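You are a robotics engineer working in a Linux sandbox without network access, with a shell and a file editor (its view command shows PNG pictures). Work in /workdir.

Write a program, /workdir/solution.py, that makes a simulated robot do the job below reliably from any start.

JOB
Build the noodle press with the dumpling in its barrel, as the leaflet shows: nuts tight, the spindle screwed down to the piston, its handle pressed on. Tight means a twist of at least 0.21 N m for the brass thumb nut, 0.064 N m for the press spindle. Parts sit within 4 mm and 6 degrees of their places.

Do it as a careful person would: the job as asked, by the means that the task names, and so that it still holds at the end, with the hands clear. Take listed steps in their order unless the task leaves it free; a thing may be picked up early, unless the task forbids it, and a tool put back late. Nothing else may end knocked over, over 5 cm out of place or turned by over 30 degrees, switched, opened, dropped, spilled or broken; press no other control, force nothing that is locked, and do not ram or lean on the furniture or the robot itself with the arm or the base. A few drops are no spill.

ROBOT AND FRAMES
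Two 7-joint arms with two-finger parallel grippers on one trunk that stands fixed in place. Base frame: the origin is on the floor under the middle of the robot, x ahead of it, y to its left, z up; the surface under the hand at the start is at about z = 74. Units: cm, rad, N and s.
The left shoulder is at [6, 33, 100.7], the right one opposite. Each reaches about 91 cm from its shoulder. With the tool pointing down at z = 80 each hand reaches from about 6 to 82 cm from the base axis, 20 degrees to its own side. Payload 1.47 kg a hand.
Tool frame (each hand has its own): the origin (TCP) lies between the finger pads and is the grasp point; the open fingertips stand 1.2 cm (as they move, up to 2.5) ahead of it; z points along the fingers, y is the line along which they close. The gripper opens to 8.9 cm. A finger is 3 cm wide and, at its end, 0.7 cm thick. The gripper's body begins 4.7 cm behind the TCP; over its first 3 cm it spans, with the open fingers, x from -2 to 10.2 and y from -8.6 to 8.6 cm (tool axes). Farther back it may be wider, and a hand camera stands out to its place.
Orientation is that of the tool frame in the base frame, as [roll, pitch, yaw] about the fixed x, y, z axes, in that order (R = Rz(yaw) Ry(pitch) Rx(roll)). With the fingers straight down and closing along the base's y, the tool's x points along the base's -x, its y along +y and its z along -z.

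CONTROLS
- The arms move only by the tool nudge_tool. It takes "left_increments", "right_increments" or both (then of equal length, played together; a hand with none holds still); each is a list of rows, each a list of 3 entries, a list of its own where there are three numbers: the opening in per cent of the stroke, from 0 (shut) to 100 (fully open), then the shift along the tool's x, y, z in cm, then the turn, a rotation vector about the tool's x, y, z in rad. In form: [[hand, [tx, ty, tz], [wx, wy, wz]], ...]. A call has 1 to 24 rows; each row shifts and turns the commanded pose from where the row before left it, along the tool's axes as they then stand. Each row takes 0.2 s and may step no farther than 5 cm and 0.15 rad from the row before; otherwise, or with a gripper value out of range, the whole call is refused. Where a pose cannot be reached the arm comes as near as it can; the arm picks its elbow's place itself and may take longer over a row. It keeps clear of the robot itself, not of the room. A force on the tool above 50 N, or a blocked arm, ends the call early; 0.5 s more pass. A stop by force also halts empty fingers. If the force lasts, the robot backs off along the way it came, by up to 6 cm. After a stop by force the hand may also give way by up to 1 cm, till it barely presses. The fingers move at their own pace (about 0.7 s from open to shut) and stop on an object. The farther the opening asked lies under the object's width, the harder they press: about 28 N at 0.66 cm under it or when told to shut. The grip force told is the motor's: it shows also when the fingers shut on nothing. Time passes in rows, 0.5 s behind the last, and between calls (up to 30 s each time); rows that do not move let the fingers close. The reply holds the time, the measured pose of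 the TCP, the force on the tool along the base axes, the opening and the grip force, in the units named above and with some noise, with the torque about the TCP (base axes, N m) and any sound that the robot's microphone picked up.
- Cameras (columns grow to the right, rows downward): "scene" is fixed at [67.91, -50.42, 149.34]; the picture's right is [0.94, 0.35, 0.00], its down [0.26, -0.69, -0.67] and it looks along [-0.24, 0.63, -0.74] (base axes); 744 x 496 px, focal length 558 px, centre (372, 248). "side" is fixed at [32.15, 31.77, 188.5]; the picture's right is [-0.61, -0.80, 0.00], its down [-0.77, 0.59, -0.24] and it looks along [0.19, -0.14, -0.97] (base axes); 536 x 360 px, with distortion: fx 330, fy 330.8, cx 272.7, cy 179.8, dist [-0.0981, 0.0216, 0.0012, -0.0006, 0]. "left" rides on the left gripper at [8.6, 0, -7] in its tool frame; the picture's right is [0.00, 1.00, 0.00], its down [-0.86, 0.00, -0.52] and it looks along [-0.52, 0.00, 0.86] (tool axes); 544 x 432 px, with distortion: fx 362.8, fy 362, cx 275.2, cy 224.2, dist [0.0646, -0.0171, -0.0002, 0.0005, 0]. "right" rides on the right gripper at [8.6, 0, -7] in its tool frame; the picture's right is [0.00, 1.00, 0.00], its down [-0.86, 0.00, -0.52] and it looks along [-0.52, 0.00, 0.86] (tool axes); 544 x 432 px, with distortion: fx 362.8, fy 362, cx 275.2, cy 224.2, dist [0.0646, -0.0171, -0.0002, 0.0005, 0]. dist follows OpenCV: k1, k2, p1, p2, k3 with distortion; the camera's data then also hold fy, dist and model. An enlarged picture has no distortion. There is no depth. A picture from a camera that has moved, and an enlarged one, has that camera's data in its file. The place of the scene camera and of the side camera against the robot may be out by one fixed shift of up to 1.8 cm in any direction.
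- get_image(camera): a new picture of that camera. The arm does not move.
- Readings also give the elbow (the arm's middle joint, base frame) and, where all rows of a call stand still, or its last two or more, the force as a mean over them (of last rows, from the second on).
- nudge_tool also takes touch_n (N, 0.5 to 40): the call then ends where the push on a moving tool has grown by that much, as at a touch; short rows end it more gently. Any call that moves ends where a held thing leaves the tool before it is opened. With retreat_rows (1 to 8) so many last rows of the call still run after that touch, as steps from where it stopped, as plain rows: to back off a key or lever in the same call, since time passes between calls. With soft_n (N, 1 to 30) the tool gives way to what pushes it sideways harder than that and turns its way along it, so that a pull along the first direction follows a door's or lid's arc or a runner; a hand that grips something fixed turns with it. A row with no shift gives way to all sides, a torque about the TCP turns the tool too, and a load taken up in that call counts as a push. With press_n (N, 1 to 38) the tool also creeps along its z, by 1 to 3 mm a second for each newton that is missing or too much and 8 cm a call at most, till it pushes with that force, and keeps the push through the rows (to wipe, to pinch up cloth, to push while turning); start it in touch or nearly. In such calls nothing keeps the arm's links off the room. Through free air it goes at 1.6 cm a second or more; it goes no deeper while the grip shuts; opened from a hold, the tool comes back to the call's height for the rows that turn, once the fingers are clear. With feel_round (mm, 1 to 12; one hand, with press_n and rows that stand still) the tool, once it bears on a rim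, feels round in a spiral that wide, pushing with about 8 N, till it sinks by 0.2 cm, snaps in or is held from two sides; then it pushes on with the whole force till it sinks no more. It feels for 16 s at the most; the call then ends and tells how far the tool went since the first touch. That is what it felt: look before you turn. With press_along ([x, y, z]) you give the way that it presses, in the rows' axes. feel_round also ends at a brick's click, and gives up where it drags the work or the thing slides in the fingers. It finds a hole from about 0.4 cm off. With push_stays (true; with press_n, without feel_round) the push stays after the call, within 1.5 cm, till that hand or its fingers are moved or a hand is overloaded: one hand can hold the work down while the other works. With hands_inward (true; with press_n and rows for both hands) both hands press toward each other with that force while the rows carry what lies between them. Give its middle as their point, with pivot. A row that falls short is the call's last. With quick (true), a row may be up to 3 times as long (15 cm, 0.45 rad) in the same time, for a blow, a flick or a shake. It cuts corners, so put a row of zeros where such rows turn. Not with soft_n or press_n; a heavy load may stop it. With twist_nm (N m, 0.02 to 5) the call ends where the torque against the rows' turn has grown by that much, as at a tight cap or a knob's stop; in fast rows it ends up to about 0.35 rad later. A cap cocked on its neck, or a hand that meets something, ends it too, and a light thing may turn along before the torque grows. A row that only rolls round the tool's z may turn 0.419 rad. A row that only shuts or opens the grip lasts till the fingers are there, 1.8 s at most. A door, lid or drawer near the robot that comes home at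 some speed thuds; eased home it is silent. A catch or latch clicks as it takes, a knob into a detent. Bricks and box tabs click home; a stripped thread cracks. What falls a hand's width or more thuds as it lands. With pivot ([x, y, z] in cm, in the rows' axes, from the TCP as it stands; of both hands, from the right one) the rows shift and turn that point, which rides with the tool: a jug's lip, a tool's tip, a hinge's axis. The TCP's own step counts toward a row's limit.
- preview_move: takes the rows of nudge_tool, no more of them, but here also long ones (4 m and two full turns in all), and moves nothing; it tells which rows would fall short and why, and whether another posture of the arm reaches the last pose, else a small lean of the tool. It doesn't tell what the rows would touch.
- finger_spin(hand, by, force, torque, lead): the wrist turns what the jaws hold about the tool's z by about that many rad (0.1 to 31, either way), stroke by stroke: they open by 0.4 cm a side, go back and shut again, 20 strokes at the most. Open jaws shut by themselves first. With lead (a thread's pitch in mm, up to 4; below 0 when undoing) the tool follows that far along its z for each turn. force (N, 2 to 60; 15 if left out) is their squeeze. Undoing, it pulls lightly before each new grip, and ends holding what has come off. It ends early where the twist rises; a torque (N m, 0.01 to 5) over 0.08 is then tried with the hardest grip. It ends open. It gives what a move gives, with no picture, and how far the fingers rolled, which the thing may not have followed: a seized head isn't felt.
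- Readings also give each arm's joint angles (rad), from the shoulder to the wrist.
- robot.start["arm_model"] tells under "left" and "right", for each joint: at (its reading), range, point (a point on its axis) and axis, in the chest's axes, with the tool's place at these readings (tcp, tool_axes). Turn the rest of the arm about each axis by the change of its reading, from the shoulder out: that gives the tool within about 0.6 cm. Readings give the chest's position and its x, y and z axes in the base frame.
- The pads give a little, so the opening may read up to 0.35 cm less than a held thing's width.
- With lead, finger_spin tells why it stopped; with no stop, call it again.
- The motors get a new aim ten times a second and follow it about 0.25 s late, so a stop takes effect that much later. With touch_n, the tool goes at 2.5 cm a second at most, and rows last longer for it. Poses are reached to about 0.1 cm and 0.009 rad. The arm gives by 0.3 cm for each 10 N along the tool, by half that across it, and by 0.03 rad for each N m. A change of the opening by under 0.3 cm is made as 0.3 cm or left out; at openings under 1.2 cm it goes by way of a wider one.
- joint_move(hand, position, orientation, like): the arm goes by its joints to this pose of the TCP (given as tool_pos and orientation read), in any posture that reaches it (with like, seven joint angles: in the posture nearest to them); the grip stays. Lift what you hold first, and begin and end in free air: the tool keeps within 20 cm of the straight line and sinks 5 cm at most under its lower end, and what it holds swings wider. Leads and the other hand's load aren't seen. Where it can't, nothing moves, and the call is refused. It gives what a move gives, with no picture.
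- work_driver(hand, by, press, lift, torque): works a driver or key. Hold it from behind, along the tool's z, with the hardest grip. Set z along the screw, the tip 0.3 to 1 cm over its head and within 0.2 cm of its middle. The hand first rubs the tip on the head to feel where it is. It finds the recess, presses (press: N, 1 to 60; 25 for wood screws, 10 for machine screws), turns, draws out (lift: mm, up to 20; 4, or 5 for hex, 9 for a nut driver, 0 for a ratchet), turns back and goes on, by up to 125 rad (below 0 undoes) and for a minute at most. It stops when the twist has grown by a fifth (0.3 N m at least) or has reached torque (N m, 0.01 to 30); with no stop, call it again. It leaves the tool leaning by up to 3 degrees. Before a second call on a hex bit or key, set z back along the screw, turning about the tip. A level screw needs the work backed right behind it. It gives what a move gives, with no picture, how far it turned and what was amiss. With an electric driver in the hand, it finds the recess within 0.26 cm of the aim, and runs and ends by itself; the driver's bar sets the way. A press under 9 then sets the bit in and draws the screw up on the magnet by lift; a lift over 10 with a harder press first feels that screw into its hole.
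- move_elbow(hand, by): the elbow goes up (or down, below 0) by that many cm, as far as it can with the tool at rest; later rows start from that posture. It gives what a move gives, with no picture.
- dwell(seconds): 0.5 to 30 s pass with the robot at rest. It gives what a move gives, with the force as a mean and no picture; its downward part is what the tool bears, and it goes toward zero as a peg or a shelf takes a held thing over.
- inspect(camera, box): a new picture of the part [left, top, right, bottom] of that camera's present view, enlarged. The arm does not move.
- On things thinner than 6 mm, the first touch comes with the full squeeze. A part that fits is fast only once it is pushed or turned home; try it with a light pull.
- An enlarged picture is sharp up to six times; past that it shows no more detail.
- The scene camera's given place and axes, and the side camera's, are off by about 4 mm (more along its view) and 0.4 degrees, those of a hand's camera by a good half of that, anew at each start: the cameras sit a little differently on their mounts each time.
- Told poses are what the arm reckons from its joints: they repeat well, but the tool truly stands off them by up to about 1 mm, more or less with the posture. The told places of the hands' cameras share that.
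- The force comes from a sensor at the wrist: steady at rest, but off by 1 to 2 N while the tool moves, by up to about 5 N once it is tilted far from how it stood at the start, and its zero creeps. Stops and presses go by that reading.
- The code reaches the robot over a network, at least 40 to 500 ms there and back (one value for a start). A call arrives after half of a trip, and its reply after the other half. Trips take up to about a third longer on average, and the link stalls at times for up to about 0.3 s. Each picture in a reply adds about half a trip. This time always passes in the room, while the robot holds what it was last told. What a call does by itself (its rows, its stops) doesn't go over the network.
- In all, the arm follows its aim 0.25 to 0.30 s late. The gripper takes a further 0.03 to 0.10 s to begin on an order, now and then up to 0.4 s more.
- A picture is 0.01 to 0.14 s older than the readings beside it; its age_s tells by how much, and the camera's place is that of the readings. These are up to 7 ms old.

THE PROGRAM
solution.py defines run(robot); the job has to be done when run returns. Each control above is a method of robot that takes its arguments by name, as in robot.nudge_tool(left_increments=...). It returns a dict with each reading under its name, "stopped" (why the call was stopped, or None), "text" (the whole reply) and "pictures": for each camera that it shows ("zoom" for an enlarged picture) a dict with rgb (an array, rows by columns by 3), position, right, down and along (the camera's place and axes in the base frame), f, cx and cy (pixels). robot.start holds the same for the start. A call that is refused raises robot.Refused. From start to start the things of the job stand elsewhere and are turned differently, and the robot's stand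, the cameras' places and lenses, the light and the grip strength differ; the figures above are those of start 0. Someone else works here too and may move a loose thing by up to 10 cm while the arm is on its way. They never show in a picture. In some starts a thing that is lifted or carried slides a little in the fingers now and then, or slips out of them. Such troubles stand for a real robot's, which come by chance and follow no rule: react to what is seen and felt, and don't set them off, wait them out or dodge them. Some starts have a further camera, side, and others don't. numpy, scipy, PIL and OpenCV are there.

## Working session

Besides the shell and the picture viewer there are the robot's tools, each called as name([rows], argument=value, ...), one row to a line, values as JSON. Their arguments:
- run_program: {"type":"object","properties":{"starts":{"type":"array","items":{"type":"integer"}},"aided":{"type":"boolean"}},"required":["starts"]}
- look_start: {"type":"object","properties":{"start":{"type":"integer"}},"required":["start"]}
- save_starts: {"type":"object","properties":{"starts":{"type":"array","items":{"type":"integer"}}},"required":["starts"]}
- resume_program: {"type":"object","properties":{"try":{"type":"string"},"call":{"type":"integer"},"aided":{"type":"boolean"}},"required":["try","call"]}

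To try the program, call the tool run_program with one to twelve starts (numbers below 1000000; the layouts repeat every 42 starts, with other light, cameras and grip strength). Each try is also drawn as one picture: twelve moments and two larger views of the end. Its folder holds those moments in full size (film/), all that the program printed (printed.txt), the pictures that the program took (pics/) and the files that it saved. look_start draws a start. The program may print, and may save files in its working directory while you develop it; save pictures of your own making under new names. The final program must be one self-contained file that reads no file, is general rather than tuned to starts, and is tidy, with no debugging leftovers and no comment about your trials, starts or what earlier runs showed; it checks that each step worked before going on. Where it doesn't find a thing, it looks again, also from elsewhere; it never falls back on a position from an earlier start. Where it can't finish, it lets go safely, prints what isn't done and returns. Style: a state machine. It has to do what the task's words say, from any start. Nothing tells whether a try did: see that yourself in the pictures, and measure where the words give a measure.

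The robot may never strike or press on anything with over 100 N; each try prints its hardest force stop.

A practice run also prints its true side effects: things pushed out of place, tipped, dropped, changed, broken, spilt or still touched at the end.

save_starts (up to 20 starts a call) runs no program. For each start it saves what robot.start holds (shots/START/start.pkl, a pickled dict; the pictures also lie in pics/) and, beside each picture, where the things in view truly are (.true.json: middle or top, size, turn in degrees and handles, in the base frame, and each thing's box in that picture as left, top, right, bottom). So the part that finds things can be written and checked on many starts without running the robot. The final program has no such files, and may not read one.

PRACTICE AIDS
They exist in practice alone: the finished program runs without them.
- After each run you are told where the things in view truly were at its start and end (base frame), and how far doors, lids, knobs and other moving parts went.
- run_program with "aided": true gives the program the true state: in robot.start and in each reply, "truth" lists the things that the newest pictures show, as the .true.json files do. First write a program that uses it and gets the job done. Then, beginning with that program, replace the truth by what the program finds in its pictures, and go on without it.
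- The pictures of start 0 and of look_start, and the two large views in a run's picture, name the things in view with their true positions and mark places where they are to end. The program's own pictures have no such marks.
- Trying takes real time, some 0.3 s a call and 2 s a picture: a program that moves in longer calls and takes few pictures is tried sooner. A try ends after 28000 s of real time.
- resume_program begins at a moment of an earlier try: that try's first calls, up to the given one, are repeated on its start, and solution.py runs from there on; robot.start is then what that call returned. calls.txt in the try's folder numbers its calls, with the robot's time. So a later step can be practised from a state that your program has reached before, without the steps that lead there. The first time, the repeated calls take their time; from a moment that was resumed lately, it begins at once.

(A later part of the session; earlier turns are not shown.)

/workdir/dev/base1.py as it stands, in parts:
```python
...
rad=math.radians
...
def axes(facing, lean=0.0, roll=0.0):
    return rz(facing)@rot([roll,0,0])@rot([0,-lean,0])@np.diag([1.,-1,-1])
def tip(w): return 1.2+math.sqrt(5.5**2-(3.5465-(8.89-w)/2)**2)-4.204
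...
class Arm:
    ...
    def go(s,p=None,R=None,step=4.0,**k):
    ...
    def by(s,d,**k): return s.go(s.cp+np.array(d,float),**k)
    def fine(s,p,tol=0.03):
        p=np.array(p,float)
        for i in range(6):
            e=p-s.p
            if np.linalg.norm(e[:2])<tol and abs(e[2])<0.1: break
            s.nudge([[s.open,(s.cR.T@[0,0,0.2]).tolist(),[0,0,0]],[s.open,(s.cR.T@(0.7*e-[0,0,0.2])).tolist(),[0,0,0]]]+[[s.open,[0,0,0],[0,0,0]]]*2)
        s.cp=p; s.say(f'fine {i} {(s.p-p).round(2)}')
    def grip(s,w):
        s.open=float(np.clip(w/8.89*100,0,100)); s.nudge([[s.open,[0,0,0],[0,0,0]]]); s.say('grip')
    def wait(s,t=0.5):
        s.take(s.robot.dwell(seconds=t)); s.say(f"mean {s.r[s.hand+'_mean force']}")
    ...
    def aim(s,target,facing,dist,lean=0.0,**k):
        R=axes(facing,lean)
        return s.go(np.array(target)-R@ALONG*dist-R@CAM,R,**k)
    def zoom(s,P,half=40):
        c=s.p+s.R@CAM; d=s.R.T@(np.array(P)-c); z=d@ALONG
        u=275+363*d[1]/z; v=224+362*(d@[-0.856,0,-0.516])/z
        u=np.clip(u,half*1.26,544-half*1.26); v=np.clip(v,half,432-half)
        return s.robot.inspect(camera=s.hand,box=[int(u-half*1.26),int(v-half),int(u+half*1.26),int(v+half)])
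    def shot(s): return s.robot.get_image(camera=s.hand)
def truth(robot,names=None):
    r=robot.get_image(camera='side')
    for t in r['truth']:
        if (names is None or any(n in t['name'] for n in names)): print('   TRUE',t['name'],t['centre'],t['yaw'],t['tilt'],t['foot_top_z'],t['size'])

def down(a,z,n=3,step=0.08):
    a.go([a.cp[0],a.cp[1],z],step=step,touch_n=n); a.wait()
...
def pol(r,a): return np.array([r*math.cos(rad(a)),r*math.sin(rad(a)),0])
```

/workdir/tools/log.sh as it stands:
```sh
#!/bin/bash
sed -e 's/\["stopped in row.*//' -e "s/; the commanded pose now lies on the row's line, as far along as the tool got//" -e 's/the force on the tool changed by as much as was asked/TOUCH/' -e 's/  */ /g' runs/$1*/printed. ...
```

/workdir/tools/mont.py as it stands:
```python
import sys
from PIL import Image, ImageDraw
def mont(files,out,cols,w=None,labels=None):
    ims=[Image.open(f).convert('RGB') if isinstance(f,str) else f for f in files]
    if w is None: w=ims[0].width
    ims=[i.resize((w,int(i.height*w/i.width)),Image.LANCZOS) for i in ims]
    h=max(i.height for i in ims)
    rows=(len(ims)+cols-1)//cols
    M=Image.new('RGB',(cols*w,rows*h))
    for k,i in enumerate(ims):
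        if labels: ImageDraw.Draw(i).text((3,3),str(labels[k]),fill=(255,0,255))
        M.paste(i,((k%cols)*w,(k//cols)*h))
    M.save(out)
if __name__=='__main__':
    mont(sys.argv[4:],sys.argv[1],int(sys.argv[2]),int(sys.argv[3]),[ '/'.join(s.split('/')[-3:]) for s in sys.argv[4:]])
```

resume_program(try="015_start0", call=140, aided=true)

```text
start 0: the program ran to its end; ended at 327 s after 92 calls; force stops 0; side effects: press barrel is still touched; picture: runs/016_start0/film.png
truly, at the start (base frame, cm): cast iron press foot middle [61.2, 25.0, 75.6], turned -90.0 degrees; catch dish middle [49.5, 48.2, 75.2], turned -94.0 degrees; three-cornered plate middle [52.4, 68.5, 74.8], turned -94.0 degrees; three-armed yoke middle [67.8, 67.3, 75.4], turned -94.0 degrees; press leg middle [72.2, 6.5, 84.4], turned -90.0 degrees; brass sleeve middle [62.7, 6.5, 79.1], turned -90.0 degrees; press leg middle [72.2, -1.0, 84.4], turned -90.0 degrees; brass sleeve middle [62.7, -1.0, 79.1], turned -90.0 degrees; press leg middle [72.2, -8.5, 84.4], turned -90.0 degrees; brass sleeve middle [62.7, -8.5, 79.1], turned -90.0 degrees; holed die cup middle [60.4, 46.3, 75.6], turned -94.0 degrees; press barrel middle [62.7, -18.0, 77.5], turned -90.0 degrees; rice dumpling middle [48.7, -18.0, 76.1], turned -90.0 degrees; press piston middle [54.2, -8.5, 77.0], turned -90.0 degrees; brass thumb nut middle [47.2, 6.5, 75.1], turned -90.0 degrees; brass thumb nut middle [47.2, -1.0, 75.1], turned -90.0 degrees
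truly, at the end (base frame, cm): cast iron press foot middle [61.2, 25.0, 75.6], turned -90.0 degrees; catch dish middle [61.1, 25.1, 76.2], turned -96.0 degrees; three-cornered plate middle [63.0, 25.1, 83.6], turned -90.0 degrees; three-armed yoke middle [67.8, 67.3, 75.4], turned -94.0 degrees; press leg middle [57.6, 18.8, 85.4], turned -30.0 degrees; brass sleeve middle [62.7, 6.5, 79.1], turned -90.0 degrees; press leg middle [57.6, 31.2, 85.4], turned -60.0 degrees; brass sleeve middle [62.7, -1.0, 79.1], turned -90.0 degrees; press leg middle [68.4, 25.0, 85.4], turned -90.0 degrees; brass sleeve middle [62.7, -8.5, 79.1], turned -90.0 degrees; holed die cup middle [61.2, 25.0, 84.4], turned -94.0 degrees; press barrel middle [61.3, 24.9, 86.7], turned -90.0 degrees; rice dumpling middle [48.7, -18.0, 76.1], turned -90.0 degrees; press piston middle [54.2, -8.5, 77.0], turned -90.0 degrees; brass thumb nut middle [47.2, 6.5, 75.1], turned -90.0 degrees; brass thumb nut middle [47.2, -1.0, 75.1], turned -90.0 degrees
09 -0.01  0.09] [ 0.002 -0.    -0.   ] q [ 0.3   0.48  0.28  1.83 -0.17  0.85 -0.39] p [54.09  3.99 82.88] f [0.3 0.2 0.4] t [-0.04  0.04  0.  ] w 7.52 g 0.1  
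[303.6] left fine 5 [ 0.01  0.02 -0.  ] p [54.01  4.02 82.79] f [ 0.5 -0.1  0.2] t [0.01 0.08 0.  ] w 7.52 g 0.1  
[305.6] left go err [-0.06  0.    0.04] [ 0.002 -0.002 -0.   ] q [ 0.31  0.53  0.26  1.85 -0.19  0.78 -0.38] p [53.94  4.   79.83] f [ 0.9 -0.2  0.1] t [ 0.03  0.14 -0.01] w 7.52 g 0.1  
[307.4] left grip p [53.97  4.02 79.85] f [ 0.6 -0.7 -0.1] t [ 0.08  0.1  -0.01] w 5.32 g 27.6  
[308.5] left mean [0.84, -0.57, 0.09] p [53.98  4.02 79.85] f [ 1.4 -0.7  0. ] t [0.01 0.16 0.01] w 5.32 g 27.7  
[309.9] left go err [-0.02  0.03 -0.04] [-0.     0.002 -0.   ] q [ 0.3   0.5   0.27  1.85 -0.18  0.81 -0.38] p [53.92  4.03 81.29] f [ 0.5  0.  -2.5] t [0.01 0.08 0.  ] w 5.32 g 27.8  
[311.0] left mean [0.24, -0.02, -2.34] p [53.92  4.04 81.27] f [ 0.3  0.  -2.3] t [0.01 0.05 0.  ] w 5.32 g 27.9  
   TRUE press barrel [54.0, 4.0, 78.9] -90.0 0 [75.8, 82.0] [5.4, 5.4, 6.2]
[313.3] left go err [-0.02  0.07  0.02] [0. 0. 0.] q [ 0.28  0.3   0.31  1.52 -0.1   1.33 -0.44] p [ 53.98   4.07 102.02] f [ 1.   0.  -2.4] t [0.01 0.15 0.  ] w 5.32 g 27.9  
[315.1] left go err [-0.01  0.01 -0.16] [-0.002  0.002  0.002] q [ 0.    0.28  0.17  1.54 -0.05  1.32 -0.87] p [ 61.19  25.01 101.84] f [ 0.2 -0.8 -2.6] t [ 0.1   0.04 -0.01] w 5.32 g 27.0  
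[316.4] left go err [-0.01  0.01 -0.08] [ 0.002  0.002 -0.   ] q [ 0.    0.34  0.16  1.76 -0.06  1.05 -0.86] p [61.19 25.01 91.71] f [ 0.8  0.  -1.9] t [ 0.01  0.13 -0.01] w 5.32 g 27.3  
[316.4] left fine 0 [-0.01  0.01 -0.08] p [61.19 25.01 91.71] f [ 0.8  0.  -1.9] t [ 0.01  0.13 -0.01] w 5.32 g 27.3  
[325.1] left go err [0.03 0.03 0.75] [-0.     0.002 -0.   ] q [ 0.    0.37  0.16  1.79 -0.07  0.98 -0.86] p [61.23 25.03 89.04] f [ 0.6  0.  -2. ] t [0.   0.05 0.  ] w 5.32 g 28.2 stopped in row 12 (left hand): the force on the tool changed by as much as was asked; the commanded pose now lies on the row's line, as far along as the tool got ["stopped in row 12 (left hand): the force on the tool changed by as much as was asked; the commanded pose now lies on the row's line, as far along as the tool got"]
[326.2] left mean [0.48, 0.07, -2.21] p [61.24 25.02 89.05] f [ 0.5 -0.1 -2.3] t [0.02 0.08 0.  ] w 5.32 g 28.2  
   TRUE holed die cup [61.2, 25.0, 84.4] -94.0 0 [83.2, 85.6] [7.0, 7.0, 2.4]
   TRUE press barrel [61.3, 24.9, 86.7] -90.0 0 [83.6, 89.8] [5.4, 5.4, 6.2]
```

```bash
cd /workdir; tools/log.sh 016 | cut -c1-200 | grep -v 'go err' ; ls runs/016_start0/pics/*left.png runs/016_start0/pics/*right.png; python3 tools/mont.py v/a.png 4 450 $(ls runs/016_start0/pics/*_left.png runs/016_start0/pics/*_right.png | sort); tail -2 runs/016_start0/calls.txt
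```

```text
[206.7] left grip p [ 57.94 40.04 101.9 ] f [ 0.3 -0.1 0.2] t [0.01 0.04 0. ] w 7.94 g 0.0 
[210.8] left fine 1 [-0.02 0. 0.02] p [60.38 46.3 80.65] f [ 0.4 -0.2 0.1] t [0.04 0.06 0.01] w 7.94 g 0.0 
[214.6] left grip p [60.38 46.29 77.59] f [0.2 0. 0.5] t [ 0.04 -0.01 0. ] w 6.04 g 27.9 
[215.7] left mean [-0.06, 0.05, 0.5] p [60.38 46.29 77.6 ] f [0.5 0.3 0.4] t [-0.02 0.04 0.01] w 6.04 g 28.4 
[218.2] left mean [0.16, -0.57, -1.78] p [60.34 46.3 79.12] f [ 0.3 -0.6 -1.9] t [0.1 0.04 0.01] w 6.04 g 27.9 
 TRUE holed die cup [60.3, 46.3, 77.1] -94.0 0 [75.9, 78.3] [7.0, 7.0, 2.4]
[232.5] left fine 5 [0.02 0.03 0.05] p [61.22 25.03 88.28] f [ 0.4 -0.5 -1.8] t [0.07 0.07 0. ] w 6.04 g 27.8 
[240.3] left mean [0.28, -0.4, -1.78] p [61.24 24.98 86.43] f [ 0.2 -0.5 -1.7] t [0.06 0.02 0. ] w 6.04 g 28.4 
 TRUE three-cornered plate [63.0, 25.1, 83.6] -90.0 0 [83.2, 84.0] [15.7, 14.0, 0.8]
 TRUE holed die cup [61.2, 25.0, 84.4] -94.0 0 [83.2, 85.6] [7.0, 7.0, 2.4]
[241.8] left grip p [61.23 24.98 86.41] f [ 0.2 -0.2 -0.2] t [0.03 0.03 0.01] w 7.18 g 0.1 
[242.9] left mean [0.19, -0.32, 0.01] p [61.23 24.98 86.39] f [ 0.2 -0.4 0. ] t [0.05 0.04 0.01] w 7.18 g 0.0 
 TRUE three-cornered plate [63.0, 25.1, 83.6] -90.0 0 [83.2, 84.0] [15.7, 14.0, 0.8]
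 TRUE holed die cup [61.2, 25.0, 84.4] -94.0 0 [83.2, 85.6] [7.0, 7.0, 2.4]
[250.3] right grip p [ 59.93 -18.12 100.08] f [ 0. -0.2 0.2] t [ 0.03 -0.01 -0.01] w 7.52 g 0.1 
[261.4] right fine 5 [-0.06 -0.01 0.04] p [ 62.64 -18.01 82.83] f [ 0. -0.1 0.2] t [-0.01 -0.01 0. ] w 7.52 g 0.1 
[265.1] right grip p [ 62.67 -18.01 79.88] f [ 0.1 -0.5 0.1] t [0.03 0.02 0. ] w 5.36 g 27.6 
[266.3] right mean [-0.04, -0.23, 0.39] p [ 62.67 -18. 79.88] f [-0.8 -0.6 0.7] t [0.09 0.01 0.01] w 5.36 g 28.1 
[268.8] right mean [-0.06, -0.26, -2.46] p [ 62.67 -18.05 81.35] f [-0.2 -0.2 -2.5] t [ 0.01 -0.04 -0.01] w 5.36 g 27.4 
 TRUE press barrel [62.7, -18.0, 79.0] -90.0 0 [75.9, 82.1] [5.4, 5.4, 6.2]
[278.6] right mean [-0.02, -0.23, -2.05] p [54.02 3.97 79.88] f [ 0.1 -0.3 -2.2] t [ 0.04 0.01 -0.01] w 5.36 g 27.4 
[279.8] right grip p [54.02 3.97 79.88] f [ 0.1 -0.4 0.3] t [0.05 0.01 0. ] w 7.52 g 0.1 
 TRUE press barrel [54.1, 4.0, 77.5] -90.0 0 [74.4, 80.6] [5.4, 5.4, 6.2]
[292.6] left grip p [ 54.05 4.04 103.07] f [ 0.1 -0.2 0.1] t [ 0.03 0.01 -0.01] w 7.52 g 0.1 
[303.6] left fine 5 [ 0.01 0.02 -0. ] p [54.01 4.02 82.79] f [ 0.5 -0.1 0.2] t [0.01 0.08 0. ] w 7.52 g 0.1 
[307.4] left grip p [53.97 4.02 79.85] f [ 0.6 -0.7 -0.1] t [ 0.08 0.1 -0.01] w 5.32 g 27.6 
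[308.5] left mean [0.84, -0.57, 0.09] p [53.98 4.02 79.85] f [ 1.4 -0.7 0. ] t [0.01 0.16 0.01] w 5.32 g 27.7 
[311.0] left mean [0.24, -0.02, -2.34] p [53.92 4.04 81.27] f [ 0.3 0. -2.3] t [0.01 0.05 0. ] w 5.32 g 27.9 
 TRUE press barrel [54.0, 4.0, 78.9] -90.0 0 [75.8, 82.0] [5.4, 5.4, 6.2]
[316.4] left fine 0 [-0.01 0.01 -0.08] p [61.19 25.01 91.71] f [ 0.8 0. -1.9] t [ 0.01 0.13 -0.01] w 5.32 g 27.3 
[326.2] left mean [0.48, 0.07, -2.21] p [61.24 25.02 89.05] f [ 0.5 -0.1 -2.3] t [0.02 0.08 0. ] w 5.32 g 28.2 
 TRUE holed die cup [61.2, 25.0, 84.4] -94.0 0 [83.2, 85.6] [7.0, 7.0, 2.4]
 TRUE press barrel [61.3, 24.9, 86.7] -90.0 0 [83.6, 89.8] [5.4, 5.4, 6.2]
runs/016_start0/pics/180_left.png
runs/016_start0/pics/184_left.png
runs/016_start0/pics/187_left.png
runs/016_start0/pics/200_left.png
runs/016_start0/pics/205_left.png
runs/016_start0/pics/210_left.png
runs/016_start0/pics/224_right.png
runs/016_start0/pics/228_right.png
runs/016_start0/pics/231_right.png
runs/016_start0/pics/255_left.png
runs/016_start0/pics/260_left.png
runs/016_start0/pics/263_left.png
runs/016_start0/pics/268_left.png
runs/016_start0/pics/274_left.png
231 326.4 s get_image
232 326.5 s get_image
```

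View /workdir/v/a.png

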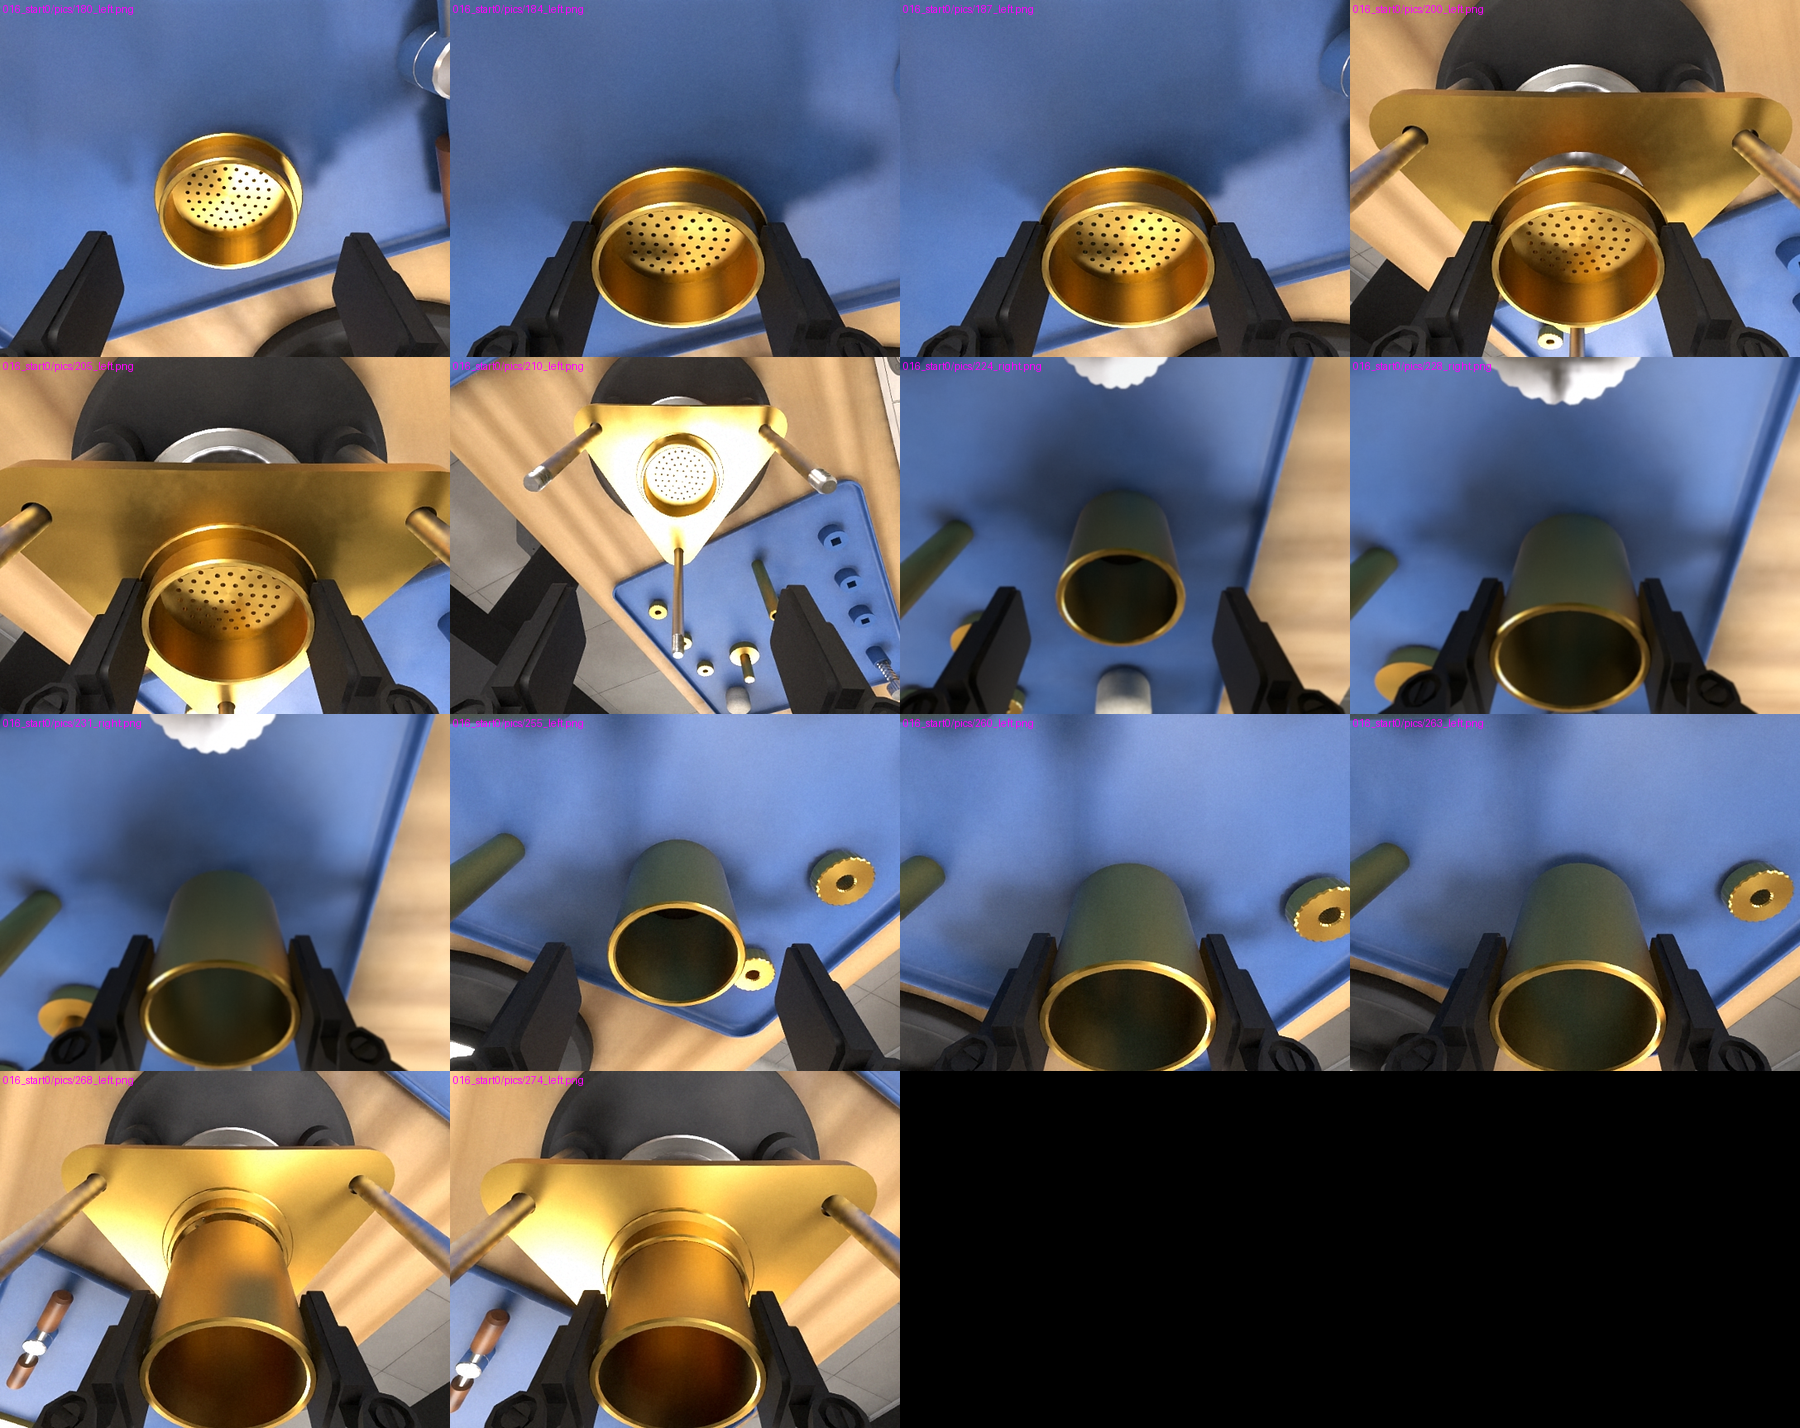

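```bash
cd /workdir; cat >> dev/base1.py <<'EOF'
def pick(a,P,ztip,w,facing,wo,ask=0,above=10,names=None):
    z=ztip+tip(w); P=np.array([P[0],P[1],0.])
    a.grip(wo); a.go(P+[0,0,z+above],axes(rad(facing))); a.go(P+[0,0,z+3]); a.fine(P+[0,0,z+3]); a.shot(); a.go(P+[0,0,z],step=0.5,touch_n=6)
    a.grip(ask); a.wait(); a.by([0,0,1.5],step=0.5); a.wait(); a.shot()
    return z
EOF
cat > dev/t8.py <<'EOF'
def run(robot):
    L=Arm(robot,'left'); Q=Arm(robot,'right')
    F=np.array([61.2,25,0])
    L.grip(6.6); L.go(F+[0,0,103]); L.shot(); truth(robot,['barrel']); L.go([50,40,103])
    P=np.array([48.7,-18,0]); z=76.2+tip(4.2)
    Q.go(P+[0,0,92],axes(0)); Q.aim(P+[0,0,76.5],rad(-30),16); Q.zoom(P+[0,0,76.2],90)
    Q.grip(5.6); Q.go(P+[0,0,z+3],axes(0)); Q.fine(Q.cp); Q.go(P+[0,0,z],step=0.5,touch_n=5)
    for w in (4.4,4.3,4.2,4.1,4.0,3.9):
        Q.grip(w); Q.wait(); Q.zoom(P+[0,0,77],110)
        if Q.g>3: break
        Q.grip(5.0)
    Q.by([0,0,1.5],step=0.5); Q.wait(); truth(robot,['dump']); Q.shot()
EOF
cat dev/base1.py dev/t8.py > solution.py
```

```text
(no output)
```

resume_program(try="016_start0", call=232, aided=true)

```text
start 0: the program ran to its end; ended at 363 s after 39 calls; force stops 0; side effects: none; picture: runs/017_start0/film.png
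truly, at the start (base frame, cm): cast iron press foot middle [61.2, 25.0, 75.6], turned -90.0 degrees; catch dish middle [49.5, 48.2, 75.2], turned -94.0 degrees; three-cornered plate middle [52.4, 68.5, 74.8], turned -94.0 degrees; three-armed yoke middle [67.8, 67.3, 75.4], turned -94.0 degrees; press leg middle [72.2, 6.5, 84.4], turned -90.0 degrees; brass sleeve middle [62.7, 6.5, 79.1], turned -90.0 degrees; press leg middle [72.2, -1.0, 84.4], turned -90.0 degrees; brass sleeve middle [62.7, -1.0, 79.1], turned -90.0 degrees; press leg middle [72.2, -8.5, 84.4], turned -90.0 degrees; brass sleeve middle [62.7, -8.5, 79.1], turned -90.0 degrees; holed die cup middle [60.4, 46.3, 75.6], turned -94.0 degrees; press barrel middle [62.7, -18.0, 77.5], turned -90.0 degrees; rice dumpling middle [48.7, -18.0, 76.1], turned -90.0 degrees; press piston middle [54.2, -8.5, 77.0], turned -90.0 degrees; brass thumb nut middle [47.2, 6.5, 75.1], turned -90.0 degrees; brass thumb nut middle [47.2, -1.0, 75.1], turned -90.0 degrees
truly, at the end (base frame, cm): cast iron press foot middle [61.2, 25.0, 75.6], turned -90.0 degrees; catch dish middle [61.1, 25.1, 76.2], turned -96.0 degrees; three-cornered plate middle [63.0, 25.1, 83.6], turned -90.0 degrees; three-armed yoke middle [67.8, 67.3, 75.4], turned -94.0 degrees; press leg middle [57.6, 18.8, 85.4], turned -30.0 degrees; brass sleeve middle [62.7, 6.5, 79.1], turned -90.0 degrees; press leg middle [57.6, 31.2, 85.4], turned -60.0 degrees; brass sleeve middle [62.7, -1.0, 79.1], turned -90.0 degrees; press leg middle [68.4, 25.0, 85.4], turned -90.0 degrees; brass sleeve middle [62.7, -8.5, 79.1], turned -90.0 degrees; holed die cup middle [61.2, 25.0, 84.4], turned -94.0 degrees; press barrel middle [61.3, 24.9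, 86.7], turned -90.0 degrees; rice dumpling middle [48.7, -18.0, 76.1], turned -90.0 degrees; press piston middle [54.2, -8.5, 77.0], turned -90.0 degrees; brass thumb nut middle [47.2, 6.5, 75.1], turned -90.0 degrees; brass thumb nut middle [47.2, -1.0, 75.1], turned -90.0 degrees
2 g 0.2  
[340.6] right go err [-0.04 -0.01  0.01] [-0.002 -0.     0.001] q [ 0.86  0.29 -0.51  2.3   0.25  0.6   0.16] p [ 48.66 -18.01  78.57] f [-0.2 -0.1  0.5] t [ 0.   -0.04  0.  ] w 5.62 g 0.0  
[341.6] right grip p [ 48.65 -18.02  78.57] f [-0.2  0.   0.6] t [-0.01 -0.04  0.  ] w 4.45 g 0.0  
[342.8] right mean [-0.24, -0.02, 0.5] p [ 48.66 -18.02  78.57] f [-0.3  0.1  0.5] t [-0.02 -0.06  0.  ] w 4.45 g 0.1  
[344.0] right grip p [ 48.66 -18.02  78.57] f [-0.2 -0.1  0.4] t [-0.01 -0.04  0.  ] w 5.05 g 0.0  
[345.0] right grip p [ 48.66 -18.02  78.57] f [-0.4  0.1  0.6] t [-0.03 -0.07  0.  ] w 4.33 g 0.0  
[346.1] right mean [-0.28, -0.07, 0.59] p [ 48.66 -18.02  78.57] f [-0.4  0.   0.5] t [-0.01 -0.07  0.  ] w 4.33 g 0.1  
[347.3] right grip p [ 48.66 -18.02  78.57] f [-0.2  0.1  0.5] t [-0.03 -0.04  0.  ] w 5.05 g 0.0  
[348.3] right grip p [ 48.66 -18.02  78.57] f [-0.5 -0.1  0.6] t [ 0.   -0.09 -0.01] w 4.26 g 0.0  
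[349.4] right mean [-0.31, -0.06, 0.55] p [ 48.65 -18.02  78.57] f [-0.4  0.1  0.6] t [-0.03 -0.08  0.  ] w 4.26 g 0.3  
[350.6] right grip p [ 48.66 -18.02  78.57] f [-0.4 -0.1  0.6] t [-0.01 -0.07  0.  ] w 5.05 g 0.1  
[351.6] right grip p [ 48.66 -18.02  78.57] f [-0.3 -0.1  0.5] t [ 0.   -0.05  0.  ] w 4.14 g 0.9  
[352.8] right mean [-0.35, -0.1, 0.59] p [ 48.66 -18.02  78.57] f [-0.3 -0.1  0.6] t [ 0.   -0.05 -0.01] w 4.14 g 0.5  
[353.9] right grip p [ 48.66 -18.02  78.57] f [-0.2 -0.2  0.6] t [ 0.01 -0.03  0.  ] w 4.98 g 0.1  
[355.0] right grip p [ 48.66 -18.02  78.59] f [-0.4  0.   1.1] t [-0.03 -0.05  0.01] w 3.99 g 0.5  
[356.1] right mean [-0.35, 0.01, 1.0] p [ 48.66 -18.02  78.59] f [-0.3  0.   0.9] t [-0.02 -0.05  0.  ] w 3.99 g 0.9  
[357.3] right grip p [ 48.65 -18.02  78.58] f [-0.3  0.1  0.6] t [-0.04 -0.06  0.  ] w 5.02 g 0.0  
[358.3] right grip p [ 48.66 -18.01  78.61] f [-0.2  0.2  1.1] t [-0.05 -0.04  0.  ] w 3.91 g 1.2  
[359.4] right mean [-0.25, 0.18, 1.21] p [ 48.66 -18.01  78.61] f [-0.2  0.1  1.6] t [-0.02 -0.05  0.  ] w 3.91 g 0.9  
[360.6] right grip p [ 48.66 -18.01  78.5 ] f [-0.3  0.3  0.7] t [-0.06 -0.06  0.  ] w 5.05 g 0.1  
[361.8] right go err [-0.02  0.   -0.04] [0. 0. 0.] q [ 0.87  0.25 -0.52  2.3   0.21  0.63  0.19] p [ 48.64 -18.01  80.03] f [-0.3  0.5  0.2] t [-0.08 -0.05  0.  ] w 5.05 g 0.1  
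[362.9] right mean [-0.45, 0.19, 0.42] p [ 48.7  -17.99  80.02] f [-0.6  0.1  0.4] t [-0.03 -0.1   0.  ] w 5.05 g 0.1  
   TRUE rice dumpling [48.7, -18.0, 76.1] -90.0 0 [74.4, 77.8] [4.2, 4.2, 3.4]
```

```bash
cd /workdir; tools/log.sh 017 | cut -c1-200 | grep -v 'go err' ; python3 tools/mont.py v/a.png 4 450 $(ls runs/017_start0/pics/*.png | grep -v side | sort); tail -2 runs/017_start0/calls.txt
```

```text
[327.6] left grip p [61.25 25.02 89.06] f [0.2 0.1 0.6] t [-0.01 0.03 0. ] w 6.61 g 0.1 
 TRUE press barrel [61.3, 24.9, 86.7] -90.0 0 [83.6, 89.8] [5.4, 5.4, 6.2]
[337.4] right grip p [ 48.36 -17.81 83.18] f [-0.2 -0.1 0.4] t [ 0.01 -0.04 0. ] w 5.62 g 0.1 
[338.8] right fine 0 [-0.02 0. -0. ] p [ 48.68 -18. 81.56] f [-0.3 0.1 0.4] t [-0.03 -0.06 -0.01] w 5.62 g 0.2 
[341.6] right grip p [ 48.65 -18.02 78.57] f [-0.2 0. 0.6] t [-0.01 -0.04 0. ] w 4.45 g 0.0 
[342.8] right mean [-0.24, -0.02, 0.5] p [ 48.66 -18.02 78.57] f [-0.3 0.1 0.5] t [-0.02 -0.06 0. ] w 4.45 g 0.1 
[344.0] right grip p [ 48.66 -18.02 78.57] f [-0.2 -0.1 0.4] t [-0.01 -0.04 0. ] w 5.05 g 0.0 
[345.0] right grip p [ 48.66 -18.02 78.57] f [-0.4 0.1 0.6] t [-0.03 -0.07 0. ] w 4.33 g 0.0 
[346.1] right mean [-0.28, -0.07, 0.59] p [ 48.66 -18.02 78.57] f [-0.4 0. 0.5] t [-0.01 -0.07 0. ] w 4.33 g 0.1 
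[347.3] right grip p [ 48.66 -18.02 78.57] f [-0.2 0.1 0.5] t [-0.03 -0.04 0. ] w 5.05 g 0.0 
[348.3] right grip p [ 48.66 -18.02 78.57] f [-0.5 -0.1 0.6] t [ 0. -0.09 -0.01] w 4.26 g 0.0 
[349.4] right mean [-0.31, -0.06, 0.55] p [ 48.65 -18.02 78.57] f [-0.4 0.1 0.6] t [-0.03 -0.08 0. ] w 4.26 g 0.3 
[350.6] right grip p [ 48.66 -18.02 78.57] f [-0.4 -0.1 0.6] t [-0.01 -0.07 0. ] w 5.05 g 0.1 
[351.6] right grip p [ 48.66 -18.02 78.57] f [-0.3 -0.1 0.5] t [ 0. -0.05 0. ] w 4.14 g 0.9 
[352.8] right mean [-0.35, -0.1, 0.59] p [ 48.66 -18.02 78.57] f [-0.3 -0.1 0.6] t [ 0. -0.05 -0.01] w 4.14 g 0.5 
[353.9] right grip p [ 48.66 -18.02 78.57] f [-0.2 -0.2 0.6] t [ 0.01 -0.03 0. ] w 4.98 g 0.1 
[355.0] right grip p [ 48.66 -18.02 78.59] f [-0.4 0. 1.1] t [-0.03 -0.05 0.01] w 3.99 g 0.5 
[356.1] right mean [-0.35, 0.01, 1.0] p [ 48.66 -18.02 78.59] f [-0.3 0. 0.9] t [-0.02 -0.05 0. ] w 3.99 g 0.9 
[357.3] right grip p [ 48.65 -18.02 78.58] f [-0.3 0.1 0.6] t [-0.04 -0.06 0. ] w 5.02 g 0.0 
[358.3] right grip p [ 48.66 -18.01 78.61] f [-0.2 0.2 1.1] t [-0.05 -0.04 0. ] w 3.91 g 1.2 
[359.4] right mean [-0.25, 0.18, 1.21] p [ 48.66 -18.01 78.61] f [-0.2 0.1 1.6] t [-0.02 -0.05 0. ] w 3.91 g 0.9 
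[360.6] right grip p [ 48.66 -18.01 78.5 ] f [-0.3 0.3 0.7] t [-0.06 -0.06 0. ] w 5.05 g 0.1 
[362.9] right mean [-0.45, 0.19, 0.42] p [ 48.7 -17.99 80.02] f [-0.6 0.1 0.4] t [-0.03 -0.1 0. ] w 5.05 g 0.1 
 TRUE rice dumpling [48.7, -18.0, 76.1] -90.0 0 [74.4, 77.8] [4.2, 4.2, 3.4]
270 363.0 s get_image
271 363.2 s get_image
```

View /workdir/v/a.png

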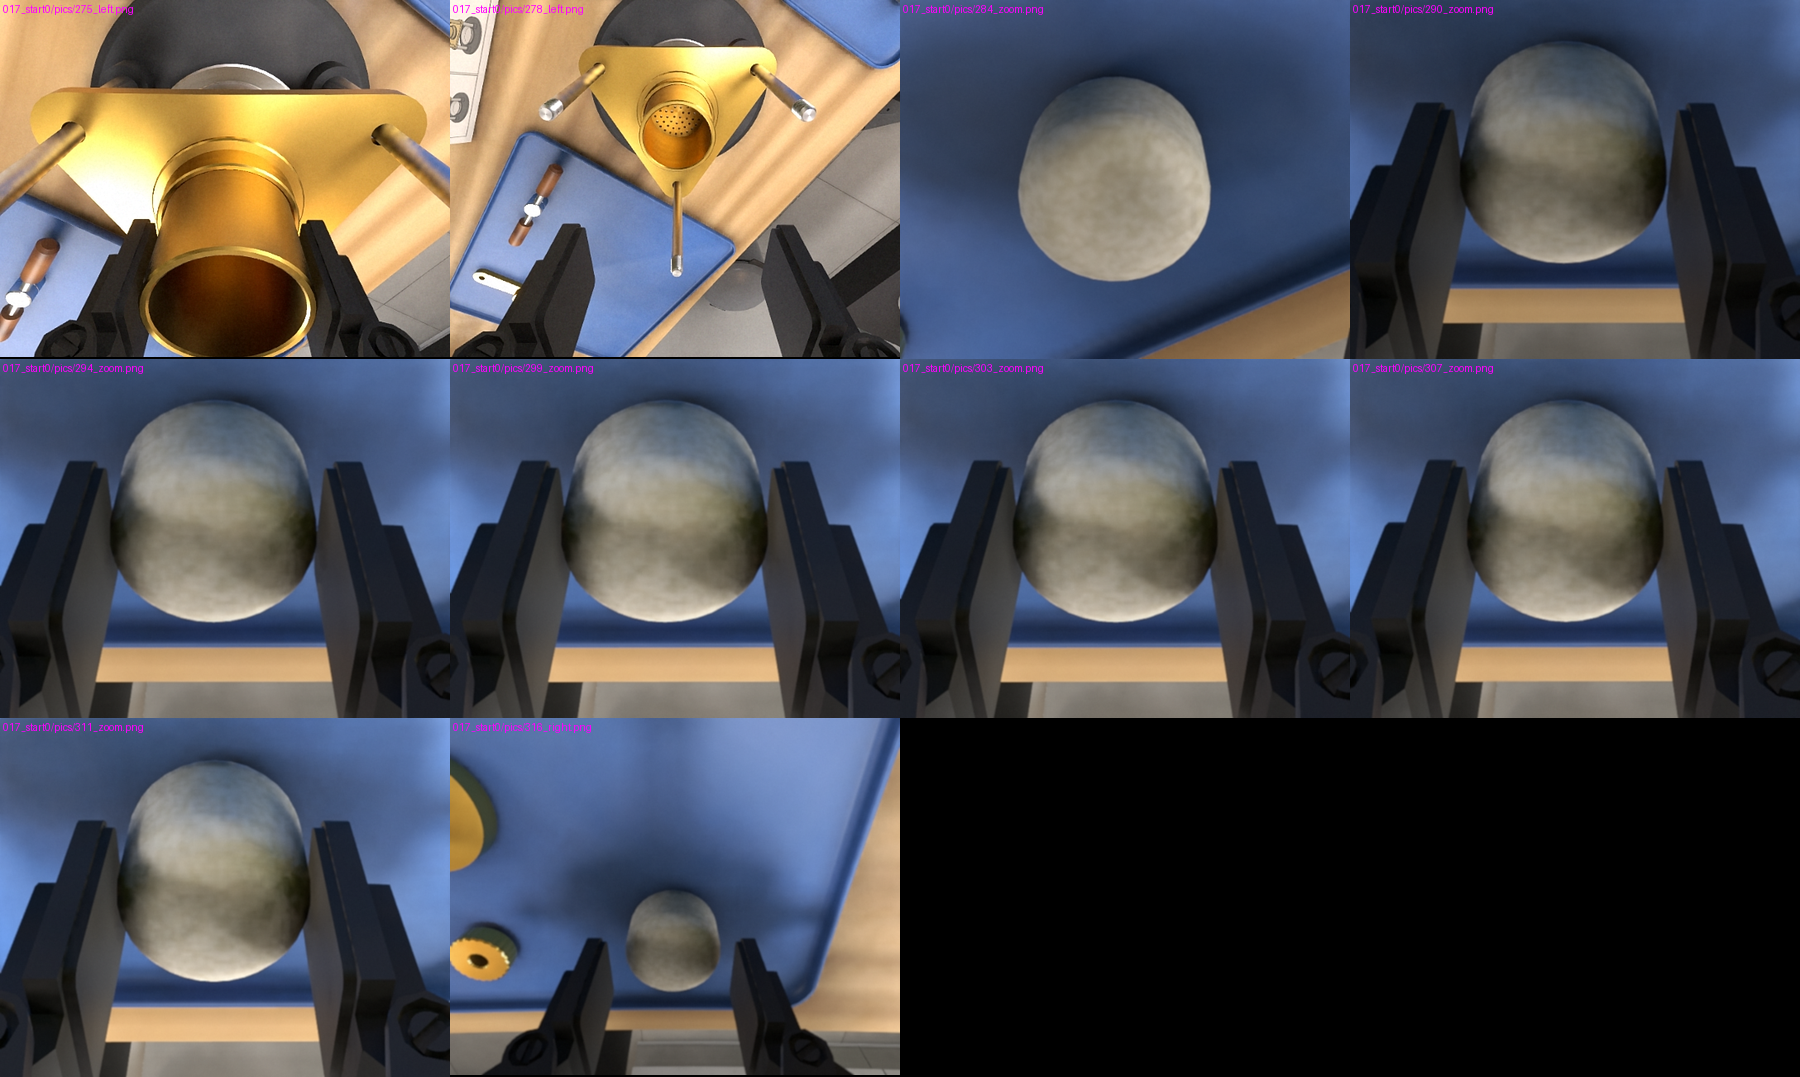

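```bash
cd /workdir; cat > dev/t9.py <<'EOF'
def run(robot):
    L=Arm(robot,'left'); Q=Arm(robot,'right')
    F=np.array([61.2,25,0]); S=np.array([54,4,0])
    P=np.array([48.7,-18,0]); z=76.2+tip(3.6)
    Q.go(P+[0,0,z],axes(0),step=0.5)
    Q.grip(3.5); Q.wait(); Q.by([0,0,1.5],step=0.5); Q.wait(); truth(robot,['dump']); Q.shot()
    Q.go(P+[0,0,90]); Q.go(S+[0,0,90]); Q.go(S+[0,0,z+0.8]); Q.wait(); Q.go(S+[0,0,z],step=0.1); Q.wait(); Q.grip(5.6); Q.go(S+[0,0,100]); Q.go([48,-25,103]); truth(robot,['dump'])
    L.go([50,20,103],axes(rad(-60))); L.go([54,4,103])
    z=pick(L,S,76.3,3.6,-60,5.6,ask=3.5); truth(robot,['dump'])
    L.go(S+[0,0,102]); L.go(F+[0,0,102]); L.go(F+[0,0,z+89.8-74.4+0.8]); L.fine(L.cp); L.shot(); truth(robot,['dump'])
    down(L,89.95+tip(3.6),n=1.5,step=0.1); truth(robot,['dump']); L.shot()
    L.grip(5.0); L.wait(); L.shot(); L.go(F+[0,0,103]); L.shot(); truth(robot,['dump','barrel'])
    # piston directly with the left hand
    P=np.array([54.2,-8.5,0])
    L.go(P+[0,0,103],axes(rad(-60)))
    z=pick(L,P,77.6,1.6,-60,3.5); truth(robot,['piston'])
    L.go(P+[0,0,102]); L.go(F+[0,0,102]); L.go(F+[0,0,z+89.8-74.4+0.8]); L.fine(L.cp); L.shot(); truth(robot,['piston'])
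    down(L,z+86.8-74.4,n=2,step=0.1); truth(robot,['dump','piston']); L.shot()
    L.grip(3.0); L.wait(); L.shot(); L.go(F+[0,0,103]); L.shot(); truth(robot,['dump','barrel','piston'])
    # sleeve
    P=np.array([62.7,6.5,0])
    L.go(P+[0,0,103],axes(rad(-60)))
    z=pick(L,P,80.9,1.6,-60,3.5); truth(robot,['sleeve'])
    T=F+pol(7.2,0)
    L.go(P+[0,0,106]); L.go([60,20,z+95.4-74.4+1.5],axes(rad(0)));L.go(T+[0,0,z+95.4-74.4+1.5]); L.go(T+[0,0,z+95.4-74.4+0.5]); L.fine(L.cp); L.shot(); truth(robot,['sleeve'])
    down(L,z+94.4-74.4,n=2,step=0.08); truth(robot,['sleeve']); L.shot()
    if L.p[2]<z+94.8-74.4:
        L.go(T+[0,0,z+84.5-74.4],step=0.5,touch_n=4); down(L,z+83.5-74.4); L.grip(3.0); L.go(T+[0,0,102]); truth(robot,['sleeve']); L.shot()
EOF
cat dev/base1.py dev/t9.py > solution.py
```

```text
(no output)
```

resume_program(try="017_start0", call=271, aided=true)

```text
start 0: the program ran to its end; ended at 515 s after 119 calls; force stops 0; side effects: none; picture: runs/018_start0/film.png
truly, at the start (base frame, cm): cast iron press foot middle [61.2, 25.0, 75.6], turned -90.0 degrees; catch dish middle [49.5, 48.2, 75.2], turned -94.0 degrees; three-cornered plate middle [52.4, 68.5, 74.8], turned -94.0 degrees; three-armed yoke middle [67.8, 67.3, 75.4], turned -94.0 degrees; press leg middle [72.2, 6.5, 84.4], turned -90.0 degrees; brass sleeve middle [62.7, 6.5, 79.1], turned -90.0 degrees; press leg middle [72.2, -1.0, 84.4], turned -90.0 degrees; brass sleeve middle [62.7, -1.0, 79.1], turned -90.0 degrees; press leg middle [72.2, -8.5, 84.4], turned -90.0 degrees; brass sleeve middle [62.7, -8.5, 79.1], turned -90.0 degrees; holed die cup middle [60.4, 46.3, 75.6], turned -94.0 degrees; press barrel middle [62.7, -18.0, 77.5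], turned -90.0 degrees; rice dumpling middle [48.7, -18.0, 76.1], turned -90.0 degrees; press piston middle [54.2, -8.5, 77.0], turned -90.0 degrees; brass thumb nut middle [47.2, 6.5, 75.1], turned -90.0 degrees; brass thumb nut middle [47.2, -1.0, 75.1], turned -90.0 degrees
truly, at the end (base frame, cm): cast iron press foot middle [61.2, 25.0, 75.6], turned -90.0 degrees; catch dish middle [61.1, 25.1, 76.2], turned -96.0 degrees; three-cornered plate middle [63.0, 25.1, 83.6], turned -90.0 degrees; three-armed yoke middle [67.8, 67.3, 75.4], turned -94.0 degrees; press leg middle [57.6, 18.8, 85.4], turned -30.0 degrees; brass sleeve middle [68.3, 25.0, 88.7], turned -31.0 degrees; press leg middle [57.6, 31.2, 85.4], turned -60.0 degrees; brass sleeve middle [62.7, -1.0, 79.1], turned -90.0 degrees; press leg middle [68.4, 25.0, 85.4], turned -90.0 degrees; brass sleeve middle [62.7, -8.5, 79.1], turned -90.0 degrees; holed die cup middle [61.2, 25.0, 84.4], turned -94.0 degrees; press barrel middle [61.2, 24.9, 86.7], turned -90.0 degrees; press piston middle [61.2, 25.0, 89.6], turned -90.0 degrees; brass thumb nut middle [47.2, 6.5, 75.1], turned -90.0 degrees; brass thumb nut middle [47.2, -1.0, 75.1], turned -90.0 degrees; brass thumb nut middle [47.2, -8.5, 75.1], turned -90.0 degrees
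 0.08  0.9  -0.04  1.62  0.14] p [ 68.35  25.03 105.94] f [ 0.6 -0.2 -1. ] t [ 0.05  0.09 -0.01] w 1.56 g 27.4  
[493.5] left go err [ 0.05  0.08 -0.07] [-0.004 -0.003  0.002] q [ 0.08  0.62  0.08  0.95 -0.04  1.58  0.14] p [ 68.45  25.08 104.83] f [ 0.3 -0.2 -1. ] t [ 0.03  0.05 -0.01] w 1.56 g 27.7  
[497.8] left fine 3 [ 0.01 -0.02  0.03] p [ 68.41  24.98 104.93] f [ 0.6 -0.2 -1.1] t [ 0.04  0.1  -0.01] w 1.56 g 28.0  
   TRUE brass sleeve [68.4, 24.9, 100.8] -31.0 0 [96.0, 105.5] [1.6, 1.5, 9.5]
   TRUE brass sleeve [62.7, -1.0, 79.1] -90.0 0 [74.4, 83.9] [1.6, 1.5, 9.5]
   TRUE brass sleeve [62.7, -8.5, 79.1] -90.0 0 [74.4, 83.9] [1.6, 1.5, 9.5]
[502.5] left go err [0.05 0.   0.04] [-0.004 -0.003  0.002] q [ 0.08  0.6   0.08  1.02 -0.04  1.53  0.14] p [ 68.45  25.   103.44] f [ 0.4  0.  -1.1] t [ 0.01  0.05 -0.01] w 1.56 g 28.4  
[503.6] left mean [0.38, 0.09, -1.18] p [ 68.46  25.   103.44] f [ 0.3  0.2 -1.1] t [-0.01  0.03 -0.01] w 1.56 g 27.1  
   TRUE brass sleeve [68.4, 25.0, 99.3] -31.0 0 [94.5, 104.0] [1.6, 1.5, 9.5]
   TRUE brass sleeve [62.7, -1.0, 79.1] -90.0 0 [74.4, 83.9] [1.6, 1.5, 9.5]
   TRUE brass sleeve [62.7, -8.5, 79.1] -90.0 0 [74.4, 83.9] [1.6, 1.5, 9.5]
[508.6] left go err [ 0.   -0.02 -0.11] [0. 0. 0.] q [ 0.04  0.59  0.12  1.33 -0.06  1.23  0.16] p [68.4  24.98 93.39] f [ 0.3 -0.1 -0.6] t [0.05 0.06 0.  ] w 1.56 g 27.7  
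[511.5] left go err [-0.02  0.    0.4 ] [0. 0. 0.] q [ 0.04  0.59  0.12  1.34 -0.06  1.22  0.16] p [68.38 24.98 92.9 ] f [ 0.6 -0.4  0.1] t [ 0.08  0.   -0.01] w 1.56 g 28.1 stopped in row 11 (left hand): the force on the tool changed by as much as was asked; the commanded pose now lies on the row's line, as far along as the tool got ["stopped in row 11 (left hand): the force on the tool changed by as much as was asked; the commanded pose now lies on the row's line, as far along as the tool got"]
[512.6] left mean [0.63, -0.29, 0.02] p [68.38 24.98 92.9 ] f [ 0.7 -0.3  0. ] t [ 0.07  0.02 -0.01] w 1.56 g 27.6  
[513.6] left grip p [68.38 24.98 92.9 ] f [ 0.3 -0.4  0.1] t [ 0.07  0.04 -0.01] w 3.0 g 0.1  
[515.0] left go err [0.01 0.05 0.05] [-0.     0.001  0.   ] q [ 0.05  0.58  0.12  1.08 -0.06  1.48  0.16] p [ 68.41  25.05 102.05] f [ 0.3 -0.2  0. ] t [0.03 0.05 0.  ] w 3.0 g 0.1  
   TRUE brass sleeve [68.3, 25.0, 88.7] -31.0 0 [84.0, 93.5] [1.6, 1.5, 9.5]
   TRUE brass sleeve [62.7, -1.0, 79.1] -90.0 0 [74.4, 83.9] [1.6, 1.5, 9.5]
   TRUE brass sleeve [62.7, -8.5, 79.1] -90.0 0 [74.4, 83.9] [1.6, 1.5, 9.5]
```

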